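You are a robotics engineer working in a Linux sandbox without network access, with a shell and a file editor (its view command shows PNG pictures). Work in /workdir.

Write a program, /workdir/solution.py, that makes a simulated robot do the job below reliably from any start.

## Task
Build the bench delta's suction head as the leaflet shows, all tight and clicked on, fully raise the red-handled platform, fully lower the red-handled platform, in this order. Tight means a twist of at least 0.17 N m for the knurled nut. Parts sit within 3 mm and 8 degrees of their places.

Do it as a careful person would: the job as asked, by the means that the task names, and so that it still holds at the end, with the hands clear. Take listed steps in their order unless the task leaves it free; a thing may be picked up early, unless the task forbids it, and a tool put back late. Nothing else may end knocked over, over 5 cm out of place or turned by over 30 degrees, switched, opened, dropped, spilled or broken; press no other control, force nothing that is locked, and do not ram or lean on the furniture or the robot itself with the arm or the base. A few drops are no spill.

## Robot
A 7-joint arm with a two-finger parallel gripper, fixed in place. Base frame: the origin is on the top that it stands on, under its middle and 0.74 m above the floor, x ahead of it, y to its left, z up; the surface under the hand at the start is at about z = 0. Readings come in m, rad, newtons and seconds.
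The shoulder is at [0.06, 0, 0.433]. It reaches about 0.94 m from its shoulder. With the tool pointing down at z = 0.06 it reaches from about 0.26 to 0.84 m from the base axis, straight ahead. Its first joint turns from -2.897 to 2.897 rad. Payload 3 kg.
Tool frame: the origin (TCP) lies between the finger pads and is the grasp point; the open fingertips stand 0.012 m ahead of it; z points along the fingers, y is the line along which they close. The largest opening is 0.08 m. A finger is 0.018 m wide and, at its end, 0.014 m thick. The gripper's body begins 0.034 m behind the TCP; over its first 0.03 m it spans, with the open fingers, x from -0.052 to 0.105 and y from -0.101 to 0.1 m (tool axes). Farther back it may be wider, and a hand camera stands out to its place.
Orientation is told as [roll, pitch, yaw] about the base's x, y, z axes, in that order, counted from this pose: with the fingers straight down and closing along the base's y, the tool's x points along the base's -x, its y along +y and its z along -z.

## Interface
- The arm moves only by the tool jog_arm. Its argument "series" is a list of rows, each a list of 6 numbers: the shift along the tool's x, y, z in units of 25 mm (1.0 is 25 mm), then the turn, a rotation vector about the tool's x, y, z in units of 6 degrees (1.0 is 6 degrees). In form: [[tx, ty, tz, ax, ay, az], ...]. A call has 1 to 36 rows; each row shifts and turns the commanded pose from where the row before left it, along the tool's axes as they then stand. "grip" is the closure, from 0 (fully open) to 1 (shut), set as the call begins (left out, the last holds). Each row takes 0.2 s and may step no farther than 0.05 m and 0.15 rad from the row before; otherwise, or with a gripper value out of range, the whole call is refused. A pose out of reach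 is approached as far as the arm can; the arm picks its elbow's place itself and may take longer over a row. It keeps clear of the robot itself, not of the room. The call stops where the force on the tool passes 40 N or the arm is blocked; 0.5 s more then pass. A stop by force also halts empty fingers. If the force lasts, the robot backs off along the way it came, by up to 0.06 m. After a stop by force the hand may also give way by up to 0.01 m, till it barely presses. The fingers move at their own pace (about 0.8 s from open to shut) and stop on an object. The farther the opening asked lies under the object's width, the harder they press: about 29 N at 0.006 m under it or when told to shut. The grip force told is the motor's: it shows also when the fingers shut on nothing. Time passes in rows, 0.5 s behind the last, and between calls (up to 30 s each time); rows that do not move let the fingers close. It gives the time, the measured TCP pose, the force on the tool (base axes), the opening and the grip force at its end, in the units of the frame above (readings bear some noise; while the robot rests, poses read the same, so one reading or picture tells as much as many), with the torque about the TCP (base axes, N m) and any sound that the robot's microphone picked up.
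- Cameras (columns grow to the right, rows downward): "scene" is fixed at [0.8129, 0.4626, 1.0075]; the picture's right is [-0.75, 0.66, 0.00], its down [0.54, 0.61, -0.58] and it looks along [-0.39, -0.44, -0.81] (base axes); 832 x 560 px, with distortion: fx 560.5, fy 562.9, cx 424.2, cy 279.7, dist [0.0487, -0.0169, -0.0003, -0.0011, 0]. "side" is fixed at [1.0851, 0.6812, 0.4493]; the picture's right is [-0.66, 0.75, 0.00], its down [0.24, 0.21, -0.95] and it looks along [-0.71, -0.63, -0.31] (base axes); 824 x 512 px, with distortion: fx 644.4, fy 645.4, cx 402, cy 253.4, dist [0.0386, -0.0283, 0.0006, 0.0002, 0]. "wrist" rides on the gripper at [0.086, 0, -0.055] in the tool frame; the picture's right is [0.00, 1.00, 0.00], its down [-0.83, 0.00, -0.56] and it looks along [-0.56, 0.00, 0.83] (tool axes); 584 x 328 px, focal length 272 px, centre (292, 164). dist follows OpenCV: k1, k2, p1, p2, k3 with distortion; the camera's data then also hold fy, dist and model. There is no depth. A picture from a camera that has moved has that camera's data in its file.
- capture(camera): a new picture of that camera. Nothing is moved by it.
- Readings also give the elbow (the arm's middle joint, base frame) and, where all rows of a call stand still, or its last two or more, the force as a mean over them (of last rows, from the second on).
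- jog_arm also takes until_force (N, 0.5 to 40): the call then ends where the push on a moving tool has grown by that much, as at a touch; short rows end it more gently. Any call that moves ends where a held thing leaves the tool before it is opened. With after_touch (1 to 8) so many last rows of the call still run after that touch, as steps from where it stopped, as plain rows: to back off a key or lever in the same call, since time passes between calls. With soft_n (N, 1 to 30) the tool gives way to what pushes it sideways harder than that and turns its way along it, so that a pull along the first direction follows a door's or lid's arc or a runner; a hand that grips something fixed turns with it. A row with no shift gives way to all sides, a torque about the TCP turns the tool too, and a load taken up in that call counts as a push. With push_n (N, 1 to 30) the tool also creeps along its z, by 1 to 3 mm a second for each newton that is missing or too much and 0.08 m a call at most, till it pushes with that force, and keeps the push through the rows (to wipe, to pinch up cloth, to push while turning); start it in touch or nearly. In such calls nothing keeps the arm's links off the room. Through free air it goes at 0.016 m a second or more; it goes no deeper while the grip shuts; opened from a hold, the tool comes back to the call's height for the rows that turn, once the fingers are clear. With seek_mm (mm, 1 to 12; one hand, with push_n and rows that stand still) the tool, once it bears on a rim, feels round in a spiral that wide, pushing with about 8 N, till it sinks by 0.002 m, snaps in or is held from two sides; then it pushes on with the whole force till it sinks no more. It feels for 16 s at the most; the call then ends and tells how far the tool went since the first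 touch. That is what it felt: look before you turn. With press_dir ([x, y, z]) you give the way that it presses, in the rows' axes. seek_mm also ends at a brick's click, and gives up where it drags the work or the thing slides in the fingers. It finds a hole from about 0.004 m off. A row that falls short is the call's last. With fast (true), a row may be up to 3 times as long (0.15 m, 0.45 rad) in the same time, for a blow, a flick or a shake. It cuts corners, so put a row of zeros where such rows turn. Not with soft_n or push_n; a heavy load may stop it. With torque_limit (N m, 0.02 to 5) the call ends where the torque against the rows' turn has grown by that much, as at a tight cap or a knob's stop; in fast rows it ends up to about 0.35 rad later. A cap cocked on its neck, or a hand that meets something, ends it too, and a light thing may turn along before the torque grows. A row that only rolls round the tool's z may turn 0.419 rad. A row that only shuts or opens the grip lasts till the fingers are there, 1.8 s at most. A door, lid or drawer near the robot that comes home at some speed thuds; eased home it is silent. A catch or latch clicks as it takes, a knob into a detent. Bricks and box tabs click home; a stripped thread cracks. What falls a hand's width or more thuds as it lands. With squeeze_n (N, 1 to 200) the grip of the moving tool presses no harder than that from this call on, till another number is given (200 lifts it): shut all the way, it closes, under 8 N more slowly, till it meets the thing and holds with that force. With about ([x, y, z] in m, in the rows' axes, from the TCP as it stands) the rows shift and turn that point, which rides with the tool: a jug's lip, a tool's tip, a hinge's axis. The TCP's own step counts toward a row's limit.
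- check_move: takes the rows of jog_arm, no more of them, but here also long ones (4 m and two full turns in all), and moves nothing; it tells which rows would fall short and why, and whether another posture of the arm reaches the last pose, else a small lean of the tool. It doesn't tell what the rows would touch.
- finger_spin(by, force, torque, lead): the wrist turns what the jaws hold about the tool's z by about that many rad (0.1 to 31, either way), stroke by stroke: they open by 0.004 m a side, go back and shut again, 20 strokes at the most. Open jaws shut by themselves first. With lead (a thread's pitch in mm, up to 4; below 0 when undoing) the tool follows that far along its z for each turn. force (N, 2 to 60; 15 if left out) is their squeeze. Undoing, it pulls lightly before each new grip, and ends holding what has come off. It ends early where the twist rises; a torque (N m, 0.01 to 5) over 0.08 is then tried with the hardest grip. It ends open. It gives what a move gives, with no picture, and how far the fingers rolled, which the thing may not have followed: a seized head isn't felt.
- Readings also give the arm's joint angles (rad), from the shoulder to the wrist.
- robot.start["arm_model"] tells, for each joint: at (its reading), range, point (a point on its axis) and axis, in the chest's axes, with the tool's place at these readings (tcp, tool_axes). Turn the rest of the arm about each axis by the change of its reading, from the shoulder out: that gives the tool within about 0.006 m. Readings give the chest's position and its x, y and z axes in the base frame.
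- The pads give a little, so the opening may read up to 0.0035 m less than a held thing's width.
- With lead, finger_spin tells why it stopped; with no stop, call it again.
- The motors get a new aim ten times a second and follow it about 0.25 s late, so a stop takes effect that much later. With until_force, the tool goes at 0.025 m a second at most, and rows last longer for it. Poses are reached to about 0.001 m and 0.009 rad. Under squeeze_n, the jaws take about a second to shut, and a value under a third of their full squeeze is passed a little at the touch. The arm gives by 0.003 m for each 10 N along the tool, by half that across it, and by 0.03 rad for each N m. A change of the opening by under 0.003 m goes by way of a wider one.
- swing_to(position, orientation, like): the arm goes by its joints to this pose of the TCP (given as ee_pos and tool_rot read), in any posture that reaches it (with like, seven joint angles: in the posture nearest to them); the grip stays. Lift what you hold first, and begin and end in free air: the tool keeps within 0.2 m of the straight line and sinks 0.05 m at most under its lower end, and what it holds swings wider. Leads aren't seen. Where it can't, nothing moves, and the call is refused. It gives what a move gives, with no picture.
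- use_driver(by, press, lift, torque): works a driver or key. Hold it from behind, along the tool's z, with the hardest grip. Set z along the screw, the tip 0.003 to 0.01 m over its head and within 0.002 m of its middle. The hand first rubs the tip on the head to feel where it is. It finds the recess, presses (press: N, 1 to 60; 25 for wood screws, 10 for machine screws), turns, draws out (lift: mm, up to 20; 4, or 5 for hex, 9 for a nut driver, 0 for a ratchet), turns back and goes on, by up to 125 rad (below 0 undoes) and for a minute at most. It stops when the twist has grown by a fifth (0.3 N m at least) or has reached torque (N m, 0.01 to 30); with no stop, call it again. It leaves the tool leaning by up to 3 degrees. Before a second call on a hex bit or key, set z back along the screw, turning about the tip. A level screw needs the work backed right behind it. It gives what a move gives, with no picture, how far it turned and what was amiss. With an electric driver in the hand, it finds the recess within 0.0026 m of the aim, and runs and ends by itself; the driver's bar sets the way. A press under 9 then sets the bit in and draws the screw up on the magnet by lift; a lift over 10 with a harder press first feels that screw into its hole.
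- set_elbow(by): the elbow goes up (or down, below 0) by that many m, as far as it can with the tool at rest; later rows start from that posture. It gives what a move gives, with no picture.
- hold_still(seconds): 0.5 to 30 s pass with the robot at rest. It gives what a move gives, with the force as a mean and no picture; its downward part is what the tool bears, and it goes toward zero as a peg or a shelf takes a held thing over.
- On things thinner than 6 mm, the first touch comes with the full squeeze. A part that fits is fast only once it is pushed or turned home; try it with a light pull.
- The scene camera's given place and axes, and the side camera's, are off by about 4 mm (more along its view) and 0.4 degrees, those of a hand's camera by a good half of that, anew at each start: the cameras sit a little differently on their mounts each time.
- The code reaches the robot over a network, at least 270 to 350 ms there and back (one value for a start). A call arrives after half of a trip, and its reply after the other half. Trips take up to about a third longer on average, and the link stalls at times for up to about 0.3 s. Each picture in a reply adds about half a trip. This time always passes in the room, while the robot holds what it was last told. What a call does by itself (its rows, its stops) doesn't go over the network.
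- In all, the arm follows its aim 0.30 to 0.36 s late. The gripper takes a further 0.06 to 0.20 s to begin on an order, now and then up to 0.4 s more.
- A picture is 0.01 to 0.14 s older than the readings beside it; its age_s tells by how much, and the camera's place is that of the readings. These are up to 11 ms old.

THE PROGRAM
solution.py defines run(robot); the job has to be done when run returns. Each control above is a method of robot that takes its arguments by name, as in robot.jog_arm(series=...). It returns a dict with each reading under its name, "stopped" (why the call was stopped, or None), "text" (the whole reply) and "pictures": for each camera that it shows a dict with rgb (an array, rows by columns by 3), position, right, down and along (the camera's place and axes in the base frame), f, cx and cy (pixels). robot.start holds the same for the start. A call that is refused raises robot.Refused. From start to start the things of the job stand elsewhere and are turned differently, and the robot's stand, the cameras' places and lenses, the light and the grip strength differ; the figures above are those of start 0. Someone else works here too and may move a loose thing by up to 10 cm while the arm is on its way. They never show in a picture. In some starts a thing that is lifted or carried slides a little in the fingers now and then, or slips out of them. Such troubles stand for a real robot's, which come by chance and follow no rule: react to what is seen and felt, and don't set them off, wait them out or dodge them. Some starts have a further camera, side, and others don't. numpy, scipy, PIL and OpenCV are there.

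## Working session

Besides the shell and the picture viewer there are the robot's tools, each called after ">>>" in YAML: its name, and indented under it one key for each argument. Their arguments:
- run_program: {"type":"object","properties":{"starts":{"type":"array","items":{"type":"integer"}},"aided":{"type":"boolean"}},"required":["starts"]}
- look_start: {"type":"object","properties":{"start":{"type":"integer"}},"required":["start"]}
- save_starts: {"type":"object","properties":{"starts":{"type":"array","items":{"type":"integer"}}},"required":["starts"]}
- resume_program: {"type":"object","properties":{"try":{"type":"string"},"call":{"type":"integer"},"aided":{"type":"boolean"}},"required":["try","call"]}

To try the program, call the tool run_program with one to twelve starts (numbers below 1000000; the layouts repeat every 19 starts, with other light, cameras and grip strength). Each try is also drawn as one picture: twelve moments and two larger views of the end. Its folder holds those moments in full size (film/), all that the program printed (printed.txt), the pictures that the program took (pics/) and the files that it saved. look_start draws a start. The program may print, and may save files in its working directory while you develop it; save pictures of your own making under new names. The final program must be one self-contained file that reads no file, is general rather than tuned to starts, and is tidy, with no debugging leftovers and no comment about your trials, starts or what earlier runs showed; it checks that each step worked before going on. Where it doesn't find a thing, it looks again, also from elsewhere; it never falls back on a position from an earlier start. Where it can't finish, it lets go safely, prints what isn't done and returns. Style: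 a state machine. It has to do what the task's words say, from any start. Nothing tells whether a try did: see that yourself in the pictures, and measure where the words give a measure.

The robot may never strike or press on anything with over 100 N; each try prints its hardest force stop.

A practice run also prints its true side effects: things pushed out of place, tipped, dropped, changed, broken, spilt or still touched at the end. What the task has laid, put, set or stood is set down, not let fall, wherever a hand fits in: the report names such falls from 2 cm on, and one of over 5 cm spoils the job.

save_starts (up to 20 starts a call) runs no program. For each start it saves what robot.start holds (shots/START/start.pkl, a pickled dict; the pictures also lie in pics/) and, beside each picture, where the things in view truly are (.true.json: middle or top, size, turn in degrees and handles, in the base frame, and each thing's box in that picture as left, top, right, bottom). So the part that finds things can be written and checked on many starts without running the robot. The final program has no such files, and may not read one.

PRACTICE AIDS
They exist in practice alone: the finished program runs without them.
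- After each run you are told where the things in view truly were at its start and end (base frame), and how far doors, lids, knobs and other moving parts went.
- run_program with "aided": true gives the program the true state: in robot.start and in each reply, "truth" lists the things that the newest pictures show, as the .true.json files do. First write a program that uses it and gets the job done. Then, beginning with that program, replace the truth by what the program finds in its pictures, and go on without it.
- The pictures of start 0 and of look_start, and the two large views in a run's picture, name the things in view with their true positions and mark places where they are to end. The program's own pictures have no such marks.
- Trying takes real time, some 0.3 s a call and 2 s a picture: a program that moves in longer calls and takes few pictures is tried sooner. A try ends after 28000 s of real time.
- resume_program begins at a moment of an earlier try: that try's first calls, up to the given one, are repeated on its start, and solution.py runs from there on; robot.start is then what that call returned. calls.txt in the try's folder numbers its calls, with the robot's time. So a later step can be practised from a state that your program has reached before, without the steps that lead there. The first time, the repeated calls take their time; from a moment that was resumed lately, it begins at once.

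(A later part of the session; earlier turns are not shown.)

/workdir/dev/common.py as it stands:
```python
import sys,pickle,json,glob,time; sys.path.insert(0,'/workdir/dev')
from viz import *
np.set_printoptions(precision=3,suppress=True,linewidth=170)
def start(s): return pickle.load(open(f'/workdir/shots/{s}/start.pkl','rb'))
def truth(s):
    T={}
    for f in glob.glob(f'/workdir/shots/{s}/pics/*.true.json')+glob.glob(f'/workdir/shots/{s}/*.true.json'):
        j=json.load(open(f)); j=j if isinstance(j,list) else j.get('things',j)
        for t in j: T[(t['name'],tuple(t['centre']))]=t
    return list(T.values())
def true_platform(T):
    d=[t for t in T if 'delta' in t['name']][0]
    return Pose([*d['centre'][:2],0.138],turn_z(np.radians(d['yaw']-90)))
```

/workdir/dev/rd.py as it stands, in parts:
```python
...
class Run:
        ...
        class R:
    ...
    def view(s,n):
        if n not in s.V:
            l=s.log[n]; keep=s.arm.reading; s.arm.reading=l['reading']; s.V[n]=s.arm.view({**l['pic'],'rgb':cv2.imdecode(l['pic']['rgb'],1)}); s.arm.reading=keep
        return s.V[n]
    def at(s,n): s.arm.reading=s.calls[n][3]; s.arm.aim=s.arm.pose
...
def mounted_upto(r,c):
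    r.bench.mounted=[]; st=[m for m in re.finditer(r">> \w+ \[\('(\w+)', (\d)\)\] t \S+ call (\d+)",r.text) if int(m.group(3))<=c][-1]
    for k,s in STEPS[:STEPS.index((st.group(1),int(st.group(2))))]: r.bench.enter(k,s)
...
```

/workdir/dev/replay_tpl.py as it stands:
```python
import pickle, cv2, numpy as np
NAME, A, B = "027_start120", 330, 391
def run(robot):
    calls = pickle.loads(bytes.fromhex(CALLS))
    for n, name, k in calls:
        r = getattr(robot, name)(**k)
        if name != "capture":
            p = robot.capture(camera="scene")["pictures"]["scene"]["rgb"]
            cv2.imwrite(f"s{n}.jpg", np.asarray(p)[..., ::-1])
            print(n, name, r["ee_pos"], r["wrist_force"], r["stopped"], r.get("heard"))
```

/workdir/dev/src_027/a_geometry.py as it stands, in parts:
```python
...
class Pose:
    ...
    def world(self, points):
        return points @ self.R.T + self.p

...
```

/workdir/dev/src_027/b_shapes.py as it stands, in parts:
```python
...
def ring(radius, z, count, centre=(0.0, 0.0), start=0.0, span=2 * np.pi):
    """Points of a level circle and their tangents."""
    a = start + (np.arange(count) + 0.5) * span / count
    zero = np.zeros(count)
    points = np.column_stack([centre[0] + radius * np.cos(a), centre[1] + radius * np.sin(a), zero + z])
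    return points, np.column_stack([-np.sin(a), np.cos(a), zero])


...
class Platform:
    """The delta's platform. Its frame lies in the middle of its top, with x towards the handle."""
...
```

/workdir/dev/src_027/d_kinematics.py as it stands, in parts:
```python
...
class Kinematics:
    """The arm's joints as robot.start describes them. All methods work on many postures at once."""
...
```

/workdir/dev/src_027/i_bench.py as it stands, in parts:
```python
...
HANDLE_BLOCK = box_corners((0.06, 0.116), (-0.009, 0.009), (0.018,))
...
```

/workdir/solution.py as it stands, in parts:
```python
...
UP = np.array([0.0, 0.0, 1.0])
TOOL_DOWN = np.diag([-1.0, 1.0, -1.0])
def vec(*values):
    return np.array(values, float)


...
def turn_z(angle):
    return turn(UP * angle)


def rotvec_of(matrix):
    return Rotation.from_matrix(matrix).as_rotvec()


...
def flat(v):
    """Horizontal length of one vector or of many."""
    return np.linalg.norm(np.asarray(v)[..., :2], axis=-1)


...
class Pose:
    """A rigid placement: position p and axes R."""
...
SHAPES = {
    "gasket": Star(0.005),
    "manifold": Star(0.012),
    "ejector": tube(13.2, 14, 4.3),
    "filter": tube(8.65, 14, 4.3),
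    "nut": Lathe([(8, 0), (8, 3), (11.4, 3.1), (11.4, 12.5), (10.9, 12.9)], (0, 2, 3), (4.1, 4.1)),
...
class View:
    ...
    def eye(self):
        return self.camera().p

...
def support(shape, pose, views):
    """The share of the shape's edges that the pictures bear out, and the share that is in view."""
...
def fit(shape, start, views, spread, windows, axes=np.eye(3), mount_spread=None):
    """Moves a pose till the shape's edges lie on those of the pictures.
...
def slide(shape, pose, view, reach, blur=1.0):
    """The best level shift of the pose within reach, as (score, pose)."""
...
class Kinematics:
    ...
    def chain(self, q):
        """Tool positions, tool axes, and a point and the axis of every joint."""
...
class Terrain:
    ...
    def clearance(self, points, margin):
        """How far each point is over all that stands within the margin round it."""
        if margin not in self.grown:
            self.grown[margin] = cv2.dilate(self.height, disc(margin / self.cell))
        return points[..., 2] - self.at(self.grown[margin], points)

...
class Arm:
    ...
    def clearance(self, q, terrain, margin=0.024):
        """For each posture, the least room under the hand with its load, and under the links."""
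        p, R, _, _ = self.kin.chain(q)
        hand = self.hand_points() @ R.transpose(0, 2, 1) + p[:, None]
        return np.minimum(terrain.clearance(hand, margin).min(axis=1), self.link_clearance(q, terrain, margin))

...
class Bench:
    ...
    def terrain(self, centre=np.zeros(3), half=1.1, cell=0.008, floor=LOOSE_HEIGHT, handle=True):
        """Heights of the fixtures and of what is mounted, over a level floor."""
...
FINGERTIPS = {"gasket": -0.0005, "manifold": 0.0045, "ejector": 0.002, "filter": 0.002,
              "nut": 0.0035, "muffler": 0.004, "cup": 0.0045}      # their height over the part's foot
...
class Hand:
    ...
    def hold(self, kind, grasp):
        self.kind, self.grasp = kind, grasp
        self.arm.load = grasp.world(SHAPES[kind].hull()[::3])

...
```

View /workdir/v/a76.png

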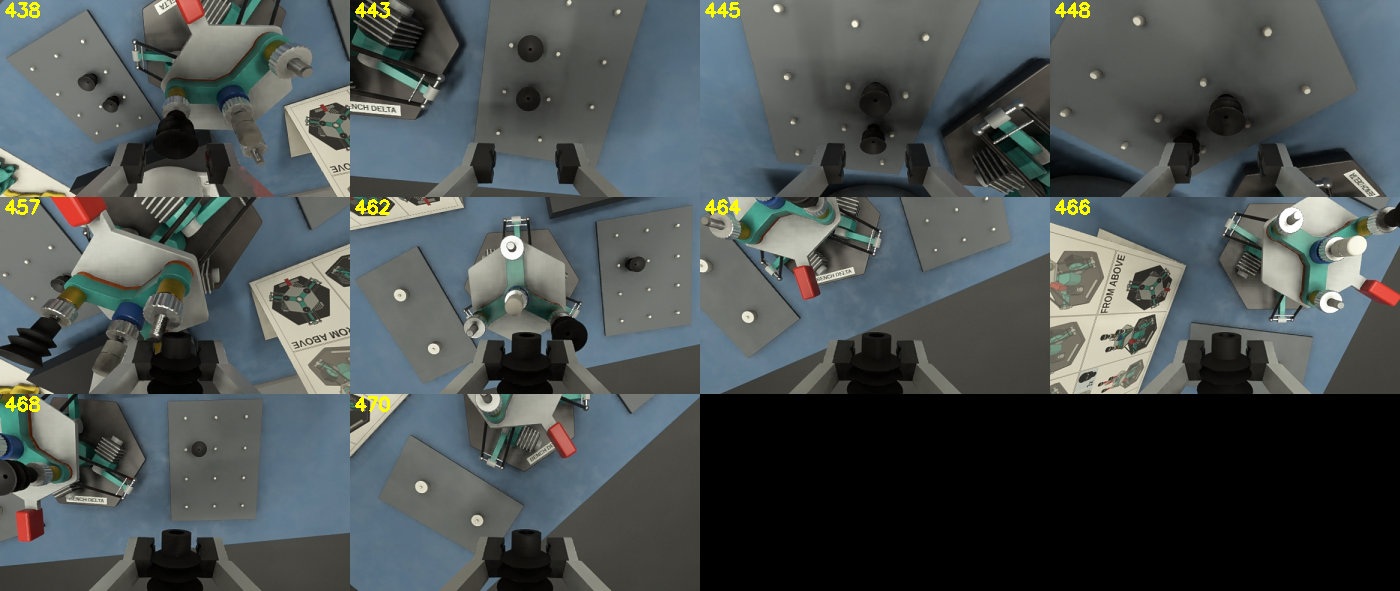

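```bash
cd /workdir; cat > dev/t77.py <<'E'
from rd import *
for name,P,ns,c,pics in (('029_start142',Pose([0.26,-0.185,0.1375],np.eye(3)),(440,441,442,444,455,456),453,(457,462,466)),('027_start120',Pose([0.4501,0.3665,0.1372],turn_z(np.radians(-10.7))),(388,389),386,(390,392)),('027_start139',Pose([0.4501,0.3665,0.1372],turn_z(np.radians(-10.7))),(428,429),426,(430,))):
    r=Run(name); b=r.bench; b.platform=P; mounted_upto(r,c); T=b.terrain(); arm=r.arm
    kind='cup' if '142' in name else 'nut'
    r.hand.hold(kind,Pose([0,0,0.012+FINGERTIPS[kind]-SHAPES[kind].height/2],TOOL_DOWN))
    for n in ns:
        m=max(k for k in r.calls if k<n and r.calls[k][1]!='capture'); r.at(m); q0=arm.joints; q1=np.array(r.calls[n][2]['like'])
        path=np.linspace(q0,q1,21); p=arm.kin.chain(path)[0]
        print(name,n,'dt',round(r.calls[n][3]['time_s']-r.calls[m][3]['time_s'],1),'dq',np.abs(q1-q0).max().round(2),'clear',np.round(arm.clearance(path,T,0.016)*1000).astype(int))
        if n==ns[-1]: print('   z',np.round(p[:,2]*1000).astype(int)); print('   d',np.round(flat(p-P.p)*1000).astype(int))
    for n in pics:
        v=r.view(n); best=[]
        for dz in np.arange(0,0.061,0.006):
          for a in np.radians(np.arange(-12,60,6)):
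            s,pose=slide(b.outline,Pose(P.p+UP*dz,P.R@turn_z(a)),v,0.03,2.0); best.append((s,pose))
        best=[fit(b.outline,p,[v],vec(.005,.005,.005,.05,.05,.05),(8,5,3,2,1.5)) for s,p in sorted(best,key=lambda x:-x[0])[:10]]
        p=max(best,key=lambda p:support(b.outline,p,[v])[0]); print('   pic',n,round(support(b.outline,p,[v])[0],2),(p.p-P.p)*1000,np.degrees(rotvec_of(p.R@P.R.T)))
E
cd dev; python t77.py; cd ..; cp solution.py dev/solution_029.py; python - <<'E'
import pickle
d=pickle.load(open('/workdir/runs/029_start142/data.pkl','rb'))
calls=[(c[0],c[1],c[2]) for c in d['calls'] if 453<c[0]<=456 and c[1]!='capture']
open('/workdir/solution.py','w').write(f'CALLS="{pickle.dumps(calls).hex()}"\n'+open('/workdir/dev/replay_tpl.py').read())
for c in d['calls']:
    if c[0] in (455,456): print(c[3]['text'])
E
```

```text
029_start142 440 dt 2.7 dq 1.07 clear [  8   6   5   6   6  47  55  55  56  77  82 106 119 124 131 136 142 147 151 150 154]
029_start142 441 dt 2.6 dq 1.08 clear [154 158 162 167 171 173 177 180 181 184 187 190 193 195 177 167 153 154 155 156 158]
029_start142 442 dt 4.7 dq 2.63 clear [159 160 159 157 154 144 139 133 127 121 184 172 162 174 167 153 139 125 111  98  85]
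029_start142 444 dt 5.2 dq 2.28 clear [84 82 80 77 75 73 71 69 66 64 62 59 57 54 52 50 48 40 38 35 33]
029_start142 455 dt 4.3 dq 0.84 clear [ 11  14  17  20  22  25  28  32  37  42  49  57  66  76  87 100 113 128 144 161 180]
029_start142 456 dt 2.8 dq 0.8 clear [179 180 180 180 179 180 180 178 137 139 104  82  70  68  36  21  20   9   7  12  20]
   z [241 242 243 243 243 243 243 243 242 241 240 239 238 236 235 234 233 233 232 232 232]
   d [322 308 293 277 261 245 229 212 195 177 160 142 124 106  88  70  54  40  33  37  50]
   pic 457 0.39 [13.1873  3.9715 14.1354] [ 3.3833 -1.5648 33.5903]
   pic 462 0.79 [-7.5628 -8.3914  3.4544] [ 0.1177 -0.6257 -9.8302]
   pic 466 0.75 [ -2.5782 -20.1938   6.162 ] [  0.1969  -0.2055 -10.3274]
027_start120 388 dt 2.5 dq 0.78 clear [ 12  21  31  40  50  60  69  79  88  98 107 116 125 134 143 152 160 168 177 185 192]
027_start120 389 dt 2.1 dq 0.59 clear [192 193 194 194 195 195 195 194 150 149 132 130 128 100  83  81  60  30  24  21  18]
   z [250 251 251 252 252 252 252 252 252 251 250 249 247 246 244 242 240 237 235 232 229]
   d [257 246 236 225 214 204 193 182 172 162 151 141 131 120 110 100  90  80  71  62  53]
   pic 390 0.33 [-20.5495 -32.1361   4.383 ] [-0.742  -0.6144  1.9745]
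   pic 392 0.4 [ -7.2224 -33.8322  33.4646] [ 1.3196 -1.5554 34.9186]
027_start139 428 dt 2.6 dq 0.78 clear [ 14  23  32  42  51  61  70  80  89  98 108 117 126 135 143 152 160 169 177 185 192]
027_start139 429 dt 2.3 dq 0.78 clear [192 193 194 195 195 195 195 195 182 181 149 147 145 115  97  93  60  30  24  21  18]
   z [250 251 252 252 253 253 253 252 252 251 250 249 247 246 244 242 240 237 234 231 228]
   d [260 249 238 227 217 206 195 184 174 163 153 142 132 121 111 101  90  80  71  61  52]
   pic 430 0.33 [-27.4982 -15.3282   5.4776] [-1.5311  2.7056 52.2913]
time_s: 1847.4
ee_pos: [0.5594, -0.303, 0.2413]
tool_rot: [0.267, 0.723, 2.475]
wrist_force: [-0.1, 0.1, 0.8]
torque: [-0.05, -0.02, 0.0]
finger_gap: 0.0266
grip_force: 35.7
joint angles: [0.23, 0.503, -0.848, 2.161, -1.888, 0.054, -0.927]
elbow: [0.2703, -0.0128, 0.6843]
the forearm leant on something, up to 17 N
chest position: [-0.0, 0.0001, 0.4331]
chest axes: [[1.0, 0.0, 0.0], [0.0, 1.0, 0.0], [0.0, 0.0, 1.0]]
time_s: 1850.2
ee_pos: [0.2103, -0.1905, 0.2331]
tool_rot: [0.005, 0.009, 2.616]
wrist_force: [0.7, -13.0, 3.9]
torque: [-0.06, -0.08, -0.24]
finger_gap: 0.0264
grip_force: 36.2
joint angles: [0.602, 0.222, -1.662, 2.71, -2.658, -0.49, -0.969]
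elbow: [0.1591, -0.0323, 0.7439]
chest position: [-0.0, 0.0001, 0.4331]
chest axes: [[1.0, 0.0, 0.0], [0.0, 1.0, 0.0001], [0.0, -0.0001, 1.0]]
```

```bash
cd /workdir; cp dev/solution_029.py solution.py; cat > dev/t78.py <<'E'
import pickle,glob,numpy as np,re,collections
np.set_printoptions(precision=2,suppress=True,linewidth=200,legacy='1.25')
odd=collections.Counter(); keys=collections.Counter()
for f in sorted(glob.glob('/workdir/runs/0*_start*/data.pkl')):
    try: d=pickle.load(open(f,'rb')); d['calls']
    except Exception as e: continue
    for c in d['calls']:
        if not isinstance(c[3],dict): continue
        keys.update(c[3].keys())
        for l in c[3].get('text','').splitlines():
            if ':' not in l:
                odd[re.sub(r'[\d.]+','#',l)]+=1
                if 'lean' in l or 'struck' in l or 'N' in l: print(f.split('/')[-2],c[0],c[1],l,c[3]['ee_pos'],np.round(c[3]['tool_rot'],2),np.array(c[3]['joint angles']))
print(odd); print(keys)
E
python dev/t78.py | cut -c1-900
```

```text
027_start120 337 jog_arm the wrist leant on something, up to 24 N [0.3728, 0.1224, 0.0329] [0.   0.79 1.05] [ 0.34  0.75  0.16  2.27 -0.62  0.96  0.01]
027_start120 338 jog_arm the wrist leant on something, up to 24 N [0.3732, 0.1227, 0.0317] [0.   0.78 1.05] [ 0.34  0.75  0.15  2.27 -0.62  0.95  0.02]
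027_start120 339 jog_arm the wrist leant on something, up to 42 N [0.3754, 0.1227, 0.0279] [-0.    0.78  1.04] [ 0.34  0.76  0.15  2.26 -0.62  0.94  0.02]
027_start120 340 jog_arm the wrist leant on something, up to 4 N [0.3749, 0.1227, 0.1052] [-0.    0.78  1.04] [ 0.3   0.53  0.2   2.37 -0.55  1.04 -0.05]
027_start120 367 jog_arm the wrist leant on something, up to 17 N [0.3717, 0.1215, 0.0232] [0.   0.79 1.05] [ 0.33  0.78  0.15  2.26 -0.62  0.94  0.03]
027_start120 368 jog_arm the wrist leant on something, up to 23 N [0.3717, 0.1216, 0.0148] [0.   0.78 1.05] [ 0.34  0.8   0.15  2.24 -0.63  0.93  0.03]
027_start120 369 jog_arm the wrist leant on something, up to 11 N [0.3708, 0.1217, 0.0156] [0.   0.79 1.05] [ 0.34  0.8   0.15  2.25 -0.63  0.93  0.03]
027_start120 370 jog_arm the wrist leant on something, up to 14 N [0.3712, 0.1216, 0.0152] [0.   0.79 1.05] [ 0.34  0.8   0.15  2.24 -0.63  0.93  0.03]
027_start120 371 jog_arm the wrist leant on something, up to 14 N [0.3706, 0.1218, 0.0453] [0.   0.79 1.05] [ 0.33  0.71  0.17  2.3  -0.61  0.96  0.01]
027_start120 372 jog_arm the wrist leant on something, up to 12 N [0.3705, 0.1222, 0.069] [0.   0.79 1.05] [ 0.32  0.64  0.18  2.33 -0.58  1.   -0.01]
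027_start120 373 swing_to the wrist leant on something, up to 9 N [0.3814, 0.1228, 0.1432] [-0.    0.38  0.36] [ 0.32  0.26  0.04  2.62 -0.02  0.64  0.02]
027_start120 374 capture the wrist leant on something, up to 9 N [0.3814, 0.1228, 0.1432] [-0.    0.38  0.36] [ 0.32  0.26  0.04  2.62 -0.02  0.64  0.02]
027_start139 400 jog_arm the wrist leant on something, up to 17 N [0.3738, 0.1214, 0.0169] [0.01 0.78 1.06] [ 0.4   0.79  0.09  2.25 -0.58  0.91 -0.01]
027_start139 401 jog_arm the wrist leant on something, up to 22 N [0.3736, 0.1213, 0.0156] [0.01 0.78 1.05] [ 0.4   0.79  0.09  2.25 -0.58  0.91 -0.01]
027_start139 402 jog_arm the wrist leant on something, up to 17 N [0.3731, 0.1208, 0.0396] [0.01 0.79 1.06] [ 0.39  0.72  0.1   2.29 -0.56  0.94 -0.03]
027_start139 403 jog_arm the wrist leant on something, up to 12 N [0.3742, 0.121, 0.0724] [0.01 0.78 1.06] [ 0.38  0.62  0.12  2.33 -0.54  0.98 -0.06]
027_start139 404 swing_to the wrist leant on something, up to 11 N [0.3738, 0.1216, 0.1718] [0.   0.38 0.37] [ 0.28  0.15  0.09  2.66 -0.02  0.72  0.02]
027_start139 405 capture the wrist leant on something, up to 11 N [0.3738, 0.1216, 0.1718] [0.   0.38 0.37] [ 0.28  0.15  0.09  2.66 -0.02  0.72  0.02]
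029_start142 451 jog_arm the forearm leant on something, up to 11 N [0.3178, 0.028, 0.0242] [ 0.    0.   -2.35] [-0.21  0.71  0.09  2.51 -2.51  0.1  -1.56]
029_start142 452 jog_arm the forearm leant on something, up to 14 N [0.3179, 0.0275, 0.0242] [ 0.    0.   -2.36] [-0.2   0.71  0.09  2.51 -2.51  0.1  -1.56]
029_start142 453 jog_arm the forearm leant on something, up to 12 N [0.3172, 0.0282, 0.0478] [ 0.    0.   -2.36] [-0.16  0.62  0.05  2.56 -2.48  0.05 -1.57]
029_start142 454 jog_arm the forearm leant on something, up to 11 N [0.3168, 0.028, 0.0787] [ 0.    0.   -2.36] [-0.07  0.51 -0.04  2.61 -2.43 -0.03 -1.6 ]
029_start142 455 swing_to the forearm leant on something, up to 17 N [0.5594, -0.303, 0.2413] [0.27 0.72 2.48] [ 0.23  0.5  -0.85  2.16 -1.89  0.05 -0.93]
Counter({'the wrist leant on something, up to # N': 18, 'the forearm leant on something, up to # N': 5})
Counter({'stopped': 31658, 'text': 31658, 'time_s': 31658, 'ee_pos': 31658, 'tool_rot': 31658, 'wrist_force': 31658, 'torque': 31658, 'finger_gap': 31658, 'grip_force': 31658, 'joint angles': 31658, 'elbow': 31658, 'chest position': 31658, 'chest axes': 31658, "joints allow a turn about the tool's z of": 17161, 'mean force': 5784, 'stops so far': 3085, 'fingers rolled': 662, 'strokes': 662, 'hardest press of base, trunk or arm so far': 316, 'out of reach, approached as far as the arm can': 274, 'stopped in row 8': 208, 'heard': 180, 'stopped in row 3': 142, 'stopped in row 6': 116, 'stopped in row 7': 113, 'stopped in row 9': 87, 'stopped in row 25': 67, 'stopped in row 5': 66, 'stopped in row 23': 65, 'the tool went since the first touch': 59, 'stopped in row 14': 56, 'stopped in row 4': 47, 'stopped in row 13': 44, 'stopped in row 10': 33, 'stopped in row 11': 31, 'stopped in row 24': 
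```

```bash
cd /workdir; cat > dev/t79.py <<'E'
from rd import *
import glob
W=[];N=[]
for f in sorted(glob.glob('/workdir/runs/02[5679]_start*/data.pkl')):
    name=f.split('/')[-2]; d=pickle.load(open(f,'rb')); kin=Kinematics(d['start']); P=Pose(*d['platform'])
    if name=='029_start142': P=Pose([0.26,-0.185,0.1375],np.eye(3))
    if name=='027_start120': P=Pose([0.4501,0.3665,0.1372],turn_z(np.radians(-10.7)))
    pts=P.world(np.vstack([ring(0.012,h,8,s[:2])[0] for s in Platform.studs for h in (0,0.03,0.06,0.075)]+[HANDLE_BLOCK,ring(0.071,0,12)[0]]))
    C=[c for c in d['calls'] if c[1]!='capture' and isinstance(c[3],dict)]
    q=np.array([c[3]['joint angles'] for c in C]); p,R,points,axes=kin.chain(q); wrist,hinge=points[:,4],axes[:,5]
    if name=='029_start142':
        i=[c[0] for c in C].index(451); print('cup along hinge',(P.world(Platform.studs[0]+UP*.075)-wrist[i])@hinge[i], hinge[i])
    rel=(wrist-0.075*hinge-p)[:,:2]; rel2=(wrist+0.075*hinge-p)[:,:2]
    i0=0;cur=None
    for i,c in enumerate(C):
        if c[1]=='swing_to':
            if cur: W.append(cur)
            i0=i;cur=None
        elif p[i,2]<0.1:
            w=max(np.linalg.norm(rel[i]-rel[i0]),np.linalg.norm(rel2[i]-rel2[i0]))
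            if not cur or w>cur[0]: cur=(w,name,c[0],q[i0].round(2),q[i].round(2))
    for lab,X in (('+',wrist+0.078*hinge),('-',wrist-0.078*hinge),('h',p-0.225*R[:,:,2])):
        D=np.linalg.norm(X[:,None]-pts,axis=2).min(axis=1)-0.052; i=D.argmin(); N.append((D[i],lab,name,C[i][0]))
W.sort(key=lambda w:-w[0]); print(len(W),np.percentile([w[0] for w in W],[50,75,90,95,99]))
for w in W[:14]: print(round(w[0],3),*w[1:])
for lab in '+-h': print(lab,[(round(n[0],3),n[2][1:3]+'_'+n[2][-3:],n[3]) for n in sorted(N) if n[1]==lab][:9])
E
cd dev; python t79.py
```

```text
cup along hinge 0.14250351445358392 [-0.6944 -0.7196 -0.0047]
691 [0.0023 0.0043 0.0111 0.0154 0.0275]
0.043 026_start123 457 [ 0.17  0.49 -0.14  2.68 -2.72 -0.03 -1.17] [ 0.06  0.47 -0.12  2.73 -2.44  0.01 -1.55]
0.043 025_start118 382 [ 1.26  0.15 -0.24  2.9   0.47  0.54  0.04] [ 1.08  0.64  0.03  2.68  0.92  0.28 -0.36]
0.037 029_start142 454 [-0.    0.55 -0.04  2.55 -2.68 -0.04 -1.28] [-0.07  0.51 -0.04  2.61 -2.43 -0.03 -1.6 ]
0.034 026_start129 443 [ 0.03  0.58 -0.09  2.46  1.26  0.1   1.32] [-0.14  0.77  0.08  2.3   1.5  -0.01  1.03]
0.034 026_start123 490 [ 0.    0.55 -0.04  2.55 -2.68 -0.05 -1.28] [-0.03  0.52 -0.07  2.6  -2.44 -0.04 -1.58]
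0.03 026_start129 141 [ 0.94  0.22 -0.3   2.89  0.68  0.86 -0.04] [ 0.84  0.72 -0.12  2.65  0.99  0.7  -0.33]
0.029 027_start119 221 [ 0.93  0.2  -0.16  2.88  0.58  0.77  0.02] [ 0.83  0.7  -0.    2.66  0.86  0.55 -0.25]
0.027 029_start153 415 [ 0.2   0.55 -0.04  2.55 -2.68 -0.05 -1.61] [ 0.13  0.54 -0.03  2.58 -2.51 -0.03 -1.84]
0.027 029_start158 261 [ 0.78  0.5   0.45  2.48  2.59 -0.45  0.42] [ 1.09  0.79  0.18  2.37  2.42 -0.22  0.63]
0.025 027_start137 384 [ 1.01  0.14 -0.01  2.91  0.39  0.52  0.09] [ 0.9   0.65  0.13  2.71  0.6   0.22 -0.11]
0.023 026_start129 168 [ 0.8   0.45  0.43  2.52  2.54 -0.35  0.47] [ 1.17  0.7   0.11  2.44  2.43 -0.13  0.65]
0.023 026_start120 264 [ 0.94  0.14  0.07  2.98 -0.32  0.2  -3.12] [ 1.19  0.66 -0.18  2.79 -0.49 -0.15 -2.94]
0.022 026_start127 312 [-0.45  0.54  0.07  2.67 -2.66  0.07 -0.87] [-0.55  0.52  0.11  2.7  -2.53  0.1  -1.06]
0.022 029_start144 552 [ 0.79  0.48 -0.14  2.6  -2.45 -0.44 -3.16] [ 0.51  0.84  0.08  2.45 -2.38 -0.2  -3.35]
+ [(-0.003, '29_153', 413), (0.004, '26_123', 487), (0.004, '29_142', 452), (0.01, '29_145', 167), (0.013, '25_115', 67), (0.014, '27_134', 65), (0.014, '29_134', 66), (0.02, '26_126', 146), (0.02, '26_116', 288)]
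- [(0.004, '26_116', 80), (0.005, '27_119', 269), (0.006, '29_134', 451), (0.008, '29_146', 88), (0.009, '26_127', 88), (0.01, '29_147', 147), (0.01, '26_128', 187), (0.01, '25_130', 212), (0.012, '29_153', 475)]
h [(-0.004, '27_120', 337), (-0.003, '27_139', 398), (0.032, '29_158', 497), (0.037, '29_139', 473), (0.038, '29_120', 503), (0.047, '26_120', 410), (0.047, '26_126', 172), (0.047, '29_145', 139), (0.054, '26_129', 443)]
```

```bash
cd /workdir; grep -h -B3 -A2 "its limit" runs/029_start120/log.txt runs/029_start158/log.txt runs/027_start140/log.txt | cut -c1-230; awk '/>> FETCH \[\(.muffler., 3\)/{f=1} /cup/{f=0} f' runs/029_start120/log.txt | grep -v "examine muffler [123]" | cut -c1-150 | head -60
```

```text
>> PICK [('nut', 2)] t 1059.5 call 306
hover 0.6 [-0.1 -0.1  0. ] 1.0
grasp lean 0 opening 0.012 tips 0.0088 lack 0.0
   #316 jog_arm {'grip': 1.0} stopped in row 1: the force on the tool passed its limit at 40 N (the readings are from af  [0.2739, 0.4674, 0.0247] [0.1, 0.2, 3.8] 0.0127
>> SET_DOWN [('nut', 2)] t 1084.5 call 317
in hand [0.42 0.44] [(array([ 0.7, -0. ,  0.6]), 0.0), (array([-0. , -0.2,  2.9]), 0.0)]
--
>> PICK [('ejector', 3)] t 175.7 call 81
hover 0.86 [ 0.3 -0.2  0. ] 1.0
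grasp lean 0 opening 0.012 tips 0.0091 lack 0.0
   #90 jog_arm {'grip': 1.0} stopped in row 1: the force on the tool passed its limit at 40 N (the readings are from af  [0.2509, 0.3647, 0.0204] [0.3, -0.5, 0.0] 0.031
PICK: the fingers did not close on the ejector
>> FETCH [('ejector', 3)] t 190.8 call 91
--
grasp lean 50 opening 0.012 tips 0.0041 lack 0.0
>> SET_DOWN [('muffler', 3)] t 1726.0 call 499
in hand [0.65 0.78] [(array([-0.1, -0. , -0.4]), 0.1), (array([ 1.8, -0. , -3.9]), 15.1)]
   #506 jog_arm {'until_force': 2.5} stopped in row 10: the force on the tool passed its limit at 40 N (the readings are from a  [0.3705, 0.1051, 0.015] [-0.3, 0.5, 0.2] 0.0146
set down [0.37 0.11 0.  ] left 0.0047 lean 25 tilt 90
>> FETCH [('muffler', 3)] t 1751.2 call 509
--
>> MOUNT [('gasket', 3)] t 83.8 call 40
in hand [0.73 0.65] [(array([-0.2, -0.1,  0.7]), 0.1), (array([-0.2, -0.1,  0.7]), 0.2)]
platform [0.8  0.72] [array([ 0.2, -0.2]), array([ 0.2, -0.2])]
   #47 jog_arm {'until_force': 6} stopped in row 6: the force on the tool passed its limit at 40 N (the readings are from af  [0.3079, 0.2217, 0.1503] [0.0, 0.7, -1.5] 0.0193
  mount sunk 56.7 of 43.6 aside [0.6 0.2] False [0.0, 0.7, -1.5]
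  mount sunk 56.7 of 43.6 aside [0.6 0.2] False [0.0, 0.7, -1.5]
>> FETCH [('muffler', 3)] t 1451.3 call 416
examine muffler 4 [(0.68, array([0.2334, 0.1963, 0.0084]), 96)]
>> PICK [('muffler', 3)] t 1476.5 call 426
hover 0.67 [ 0.3 -0.2  0. ] 1.0
grasp lean 40 opening 0.005 tips 0.0054 lack 0.0
>> SET_DOWN [('muffler', 3)] t 1499.1 call 437
in hand [0.29 0.25] [(array([-0.5, -0. , -0.7]), 0.1), (array([ 0.2,  0. , -1.2]), 0.9)]
set down [0.36 0.12 0.  ] left 0.0044 lean 45 tilt 92
>> FETCH [('muffler', 3)] t 1520.2 call 446
>> FETCH [('muffler', 3)] t 1529.2 call 450
>> FETCH [('muffler', 3)] t 1532.7 call 453
examine muffler 4 [(0.61, array([0.3586, 0.1195, 0.0083]), 93)]
>> PICK [('muffler', 3)] t 1553.2 call 463
hover 0.31 [-0.5 -1.2  0. ] 1.0
grasp lean 35 opening 0.012 tips 0.0015 lack 0.0
>> SET_DOWN [('muffler', 3)] t 1573.8 call 473
   REFUSED swing_to it found no way there; nothing moved
in hand [0.52 0.76] [(array([-0.5,  0.1, -0.6]), 0.1), (array([0.4, 0.3, 0.3]), 9.1)]
set down [0.36 0.12 0.  ] left 0.0066 lean 50 tilt 1
>> FETCH [('muffler', 3)] t 1598.5 call 485
examine muffler 4 [(0.69, array([0.3585, 0.1181, 0.0109]), 180)]
>> PICK [('muffler', 3)] t 1622.0 call 496
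hover 0.81 [ 0.6 -0.6  0. ] 1.0
grasp lean 50 opening 0.012 tips 0.0042 lack 0.0
>> SET_DOWN [('muffler', 3)] t 1642.0 call 505
in hand [0.71 0.9 ] [(array([ 0.1, -0.1, -0.2]), 0.1), (array([ 0.5, -0.2, -1.1]), 3.2)]
set down [0.36 0.12 0.  ] left 0.0044 lean 35 tilt 92
>> FETCH [('muffler', 3)] t 1666.5 call 515
examine muffler 4 [(0.64, array([0.3587, 0.1033, 0.0082]), 100)]
>> PICK [('muffler', 3)] t 1691.9 call 526
hover 0.44 [0.1 1.1 0. ] 1.0
grasp lean 35 opening 0.012 tips 0.0012 lack 0.0
>> SET_DOWN [('muffler', 3)] t 1710.2 call 536
in hand [0.19 0.88] [(array([ 0.1, -0.1,  0.2]), 0.1), (array([-1. , -0.5,  2. ]), 16.4)]
in hand [0.94 0.86] [(array([0.2, 0.3, 0. ]), 0.0), (array([ 0.3,  0.3, -0. ]), 0.2)]
set down [0.35 0.21 0.  ] left 0.004 lean 50 tilt 1
>> FETCH [('muffler', 3)] t 1737.8 call 548
>> PICK [('muffler', 3)] t 1750.2 call 554
hover 0.71 [-0.  -0.5  0. ] 1.0
grasp lean 0 opening 0.012 tips 0.0035 lack 0.0
>> MOUNT [('muffler', 3)] t 1771.7 call 565
in hand [0.34 0.33] [(array([ 0.2, -0.1, -0.1]), 0.0), (array([ 0.1, -0.1, -0.2]), 7.1)]
platform [0.7  0.62] [array([-0. , -0.8,  0. ]), array([ 0., -1., -0.])]
   #574 jog_arm {'until_force': 6} stopped in row 8: the force on the tool changed by as much as was asked; the commanded pos snap [0.45, 0.366, 0.202
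  mount sunk 9.0 of 9.0 aside [0.3 0.5] True [-0.2, 0.7, 0.0]
  mount sunk 9.0 of 9.0 aside [0.3 0.5] True [-0.2, 0.7, 0.0]
  mount sunk 9.0 of 9.0 aside [0.3 0.5] True [-0.2, 0.7, 0.0]
>> CHECK [('muffler', 3)] t 1790.1 call 576
over seat [0.22 0.22 0.16 0.2  0.25 0.24 0.27 0.33 0.34] 11.4
platform [0.65 0.56] [array([-0.2, -0.1, -0. ]), array([-0.2, -0.1, -0. ])]
over seat [0.21 0.21 0.16 0.2  0.26 0.25 0.28 0.34 0.34] 11.1
pressed muffler 1.0
```

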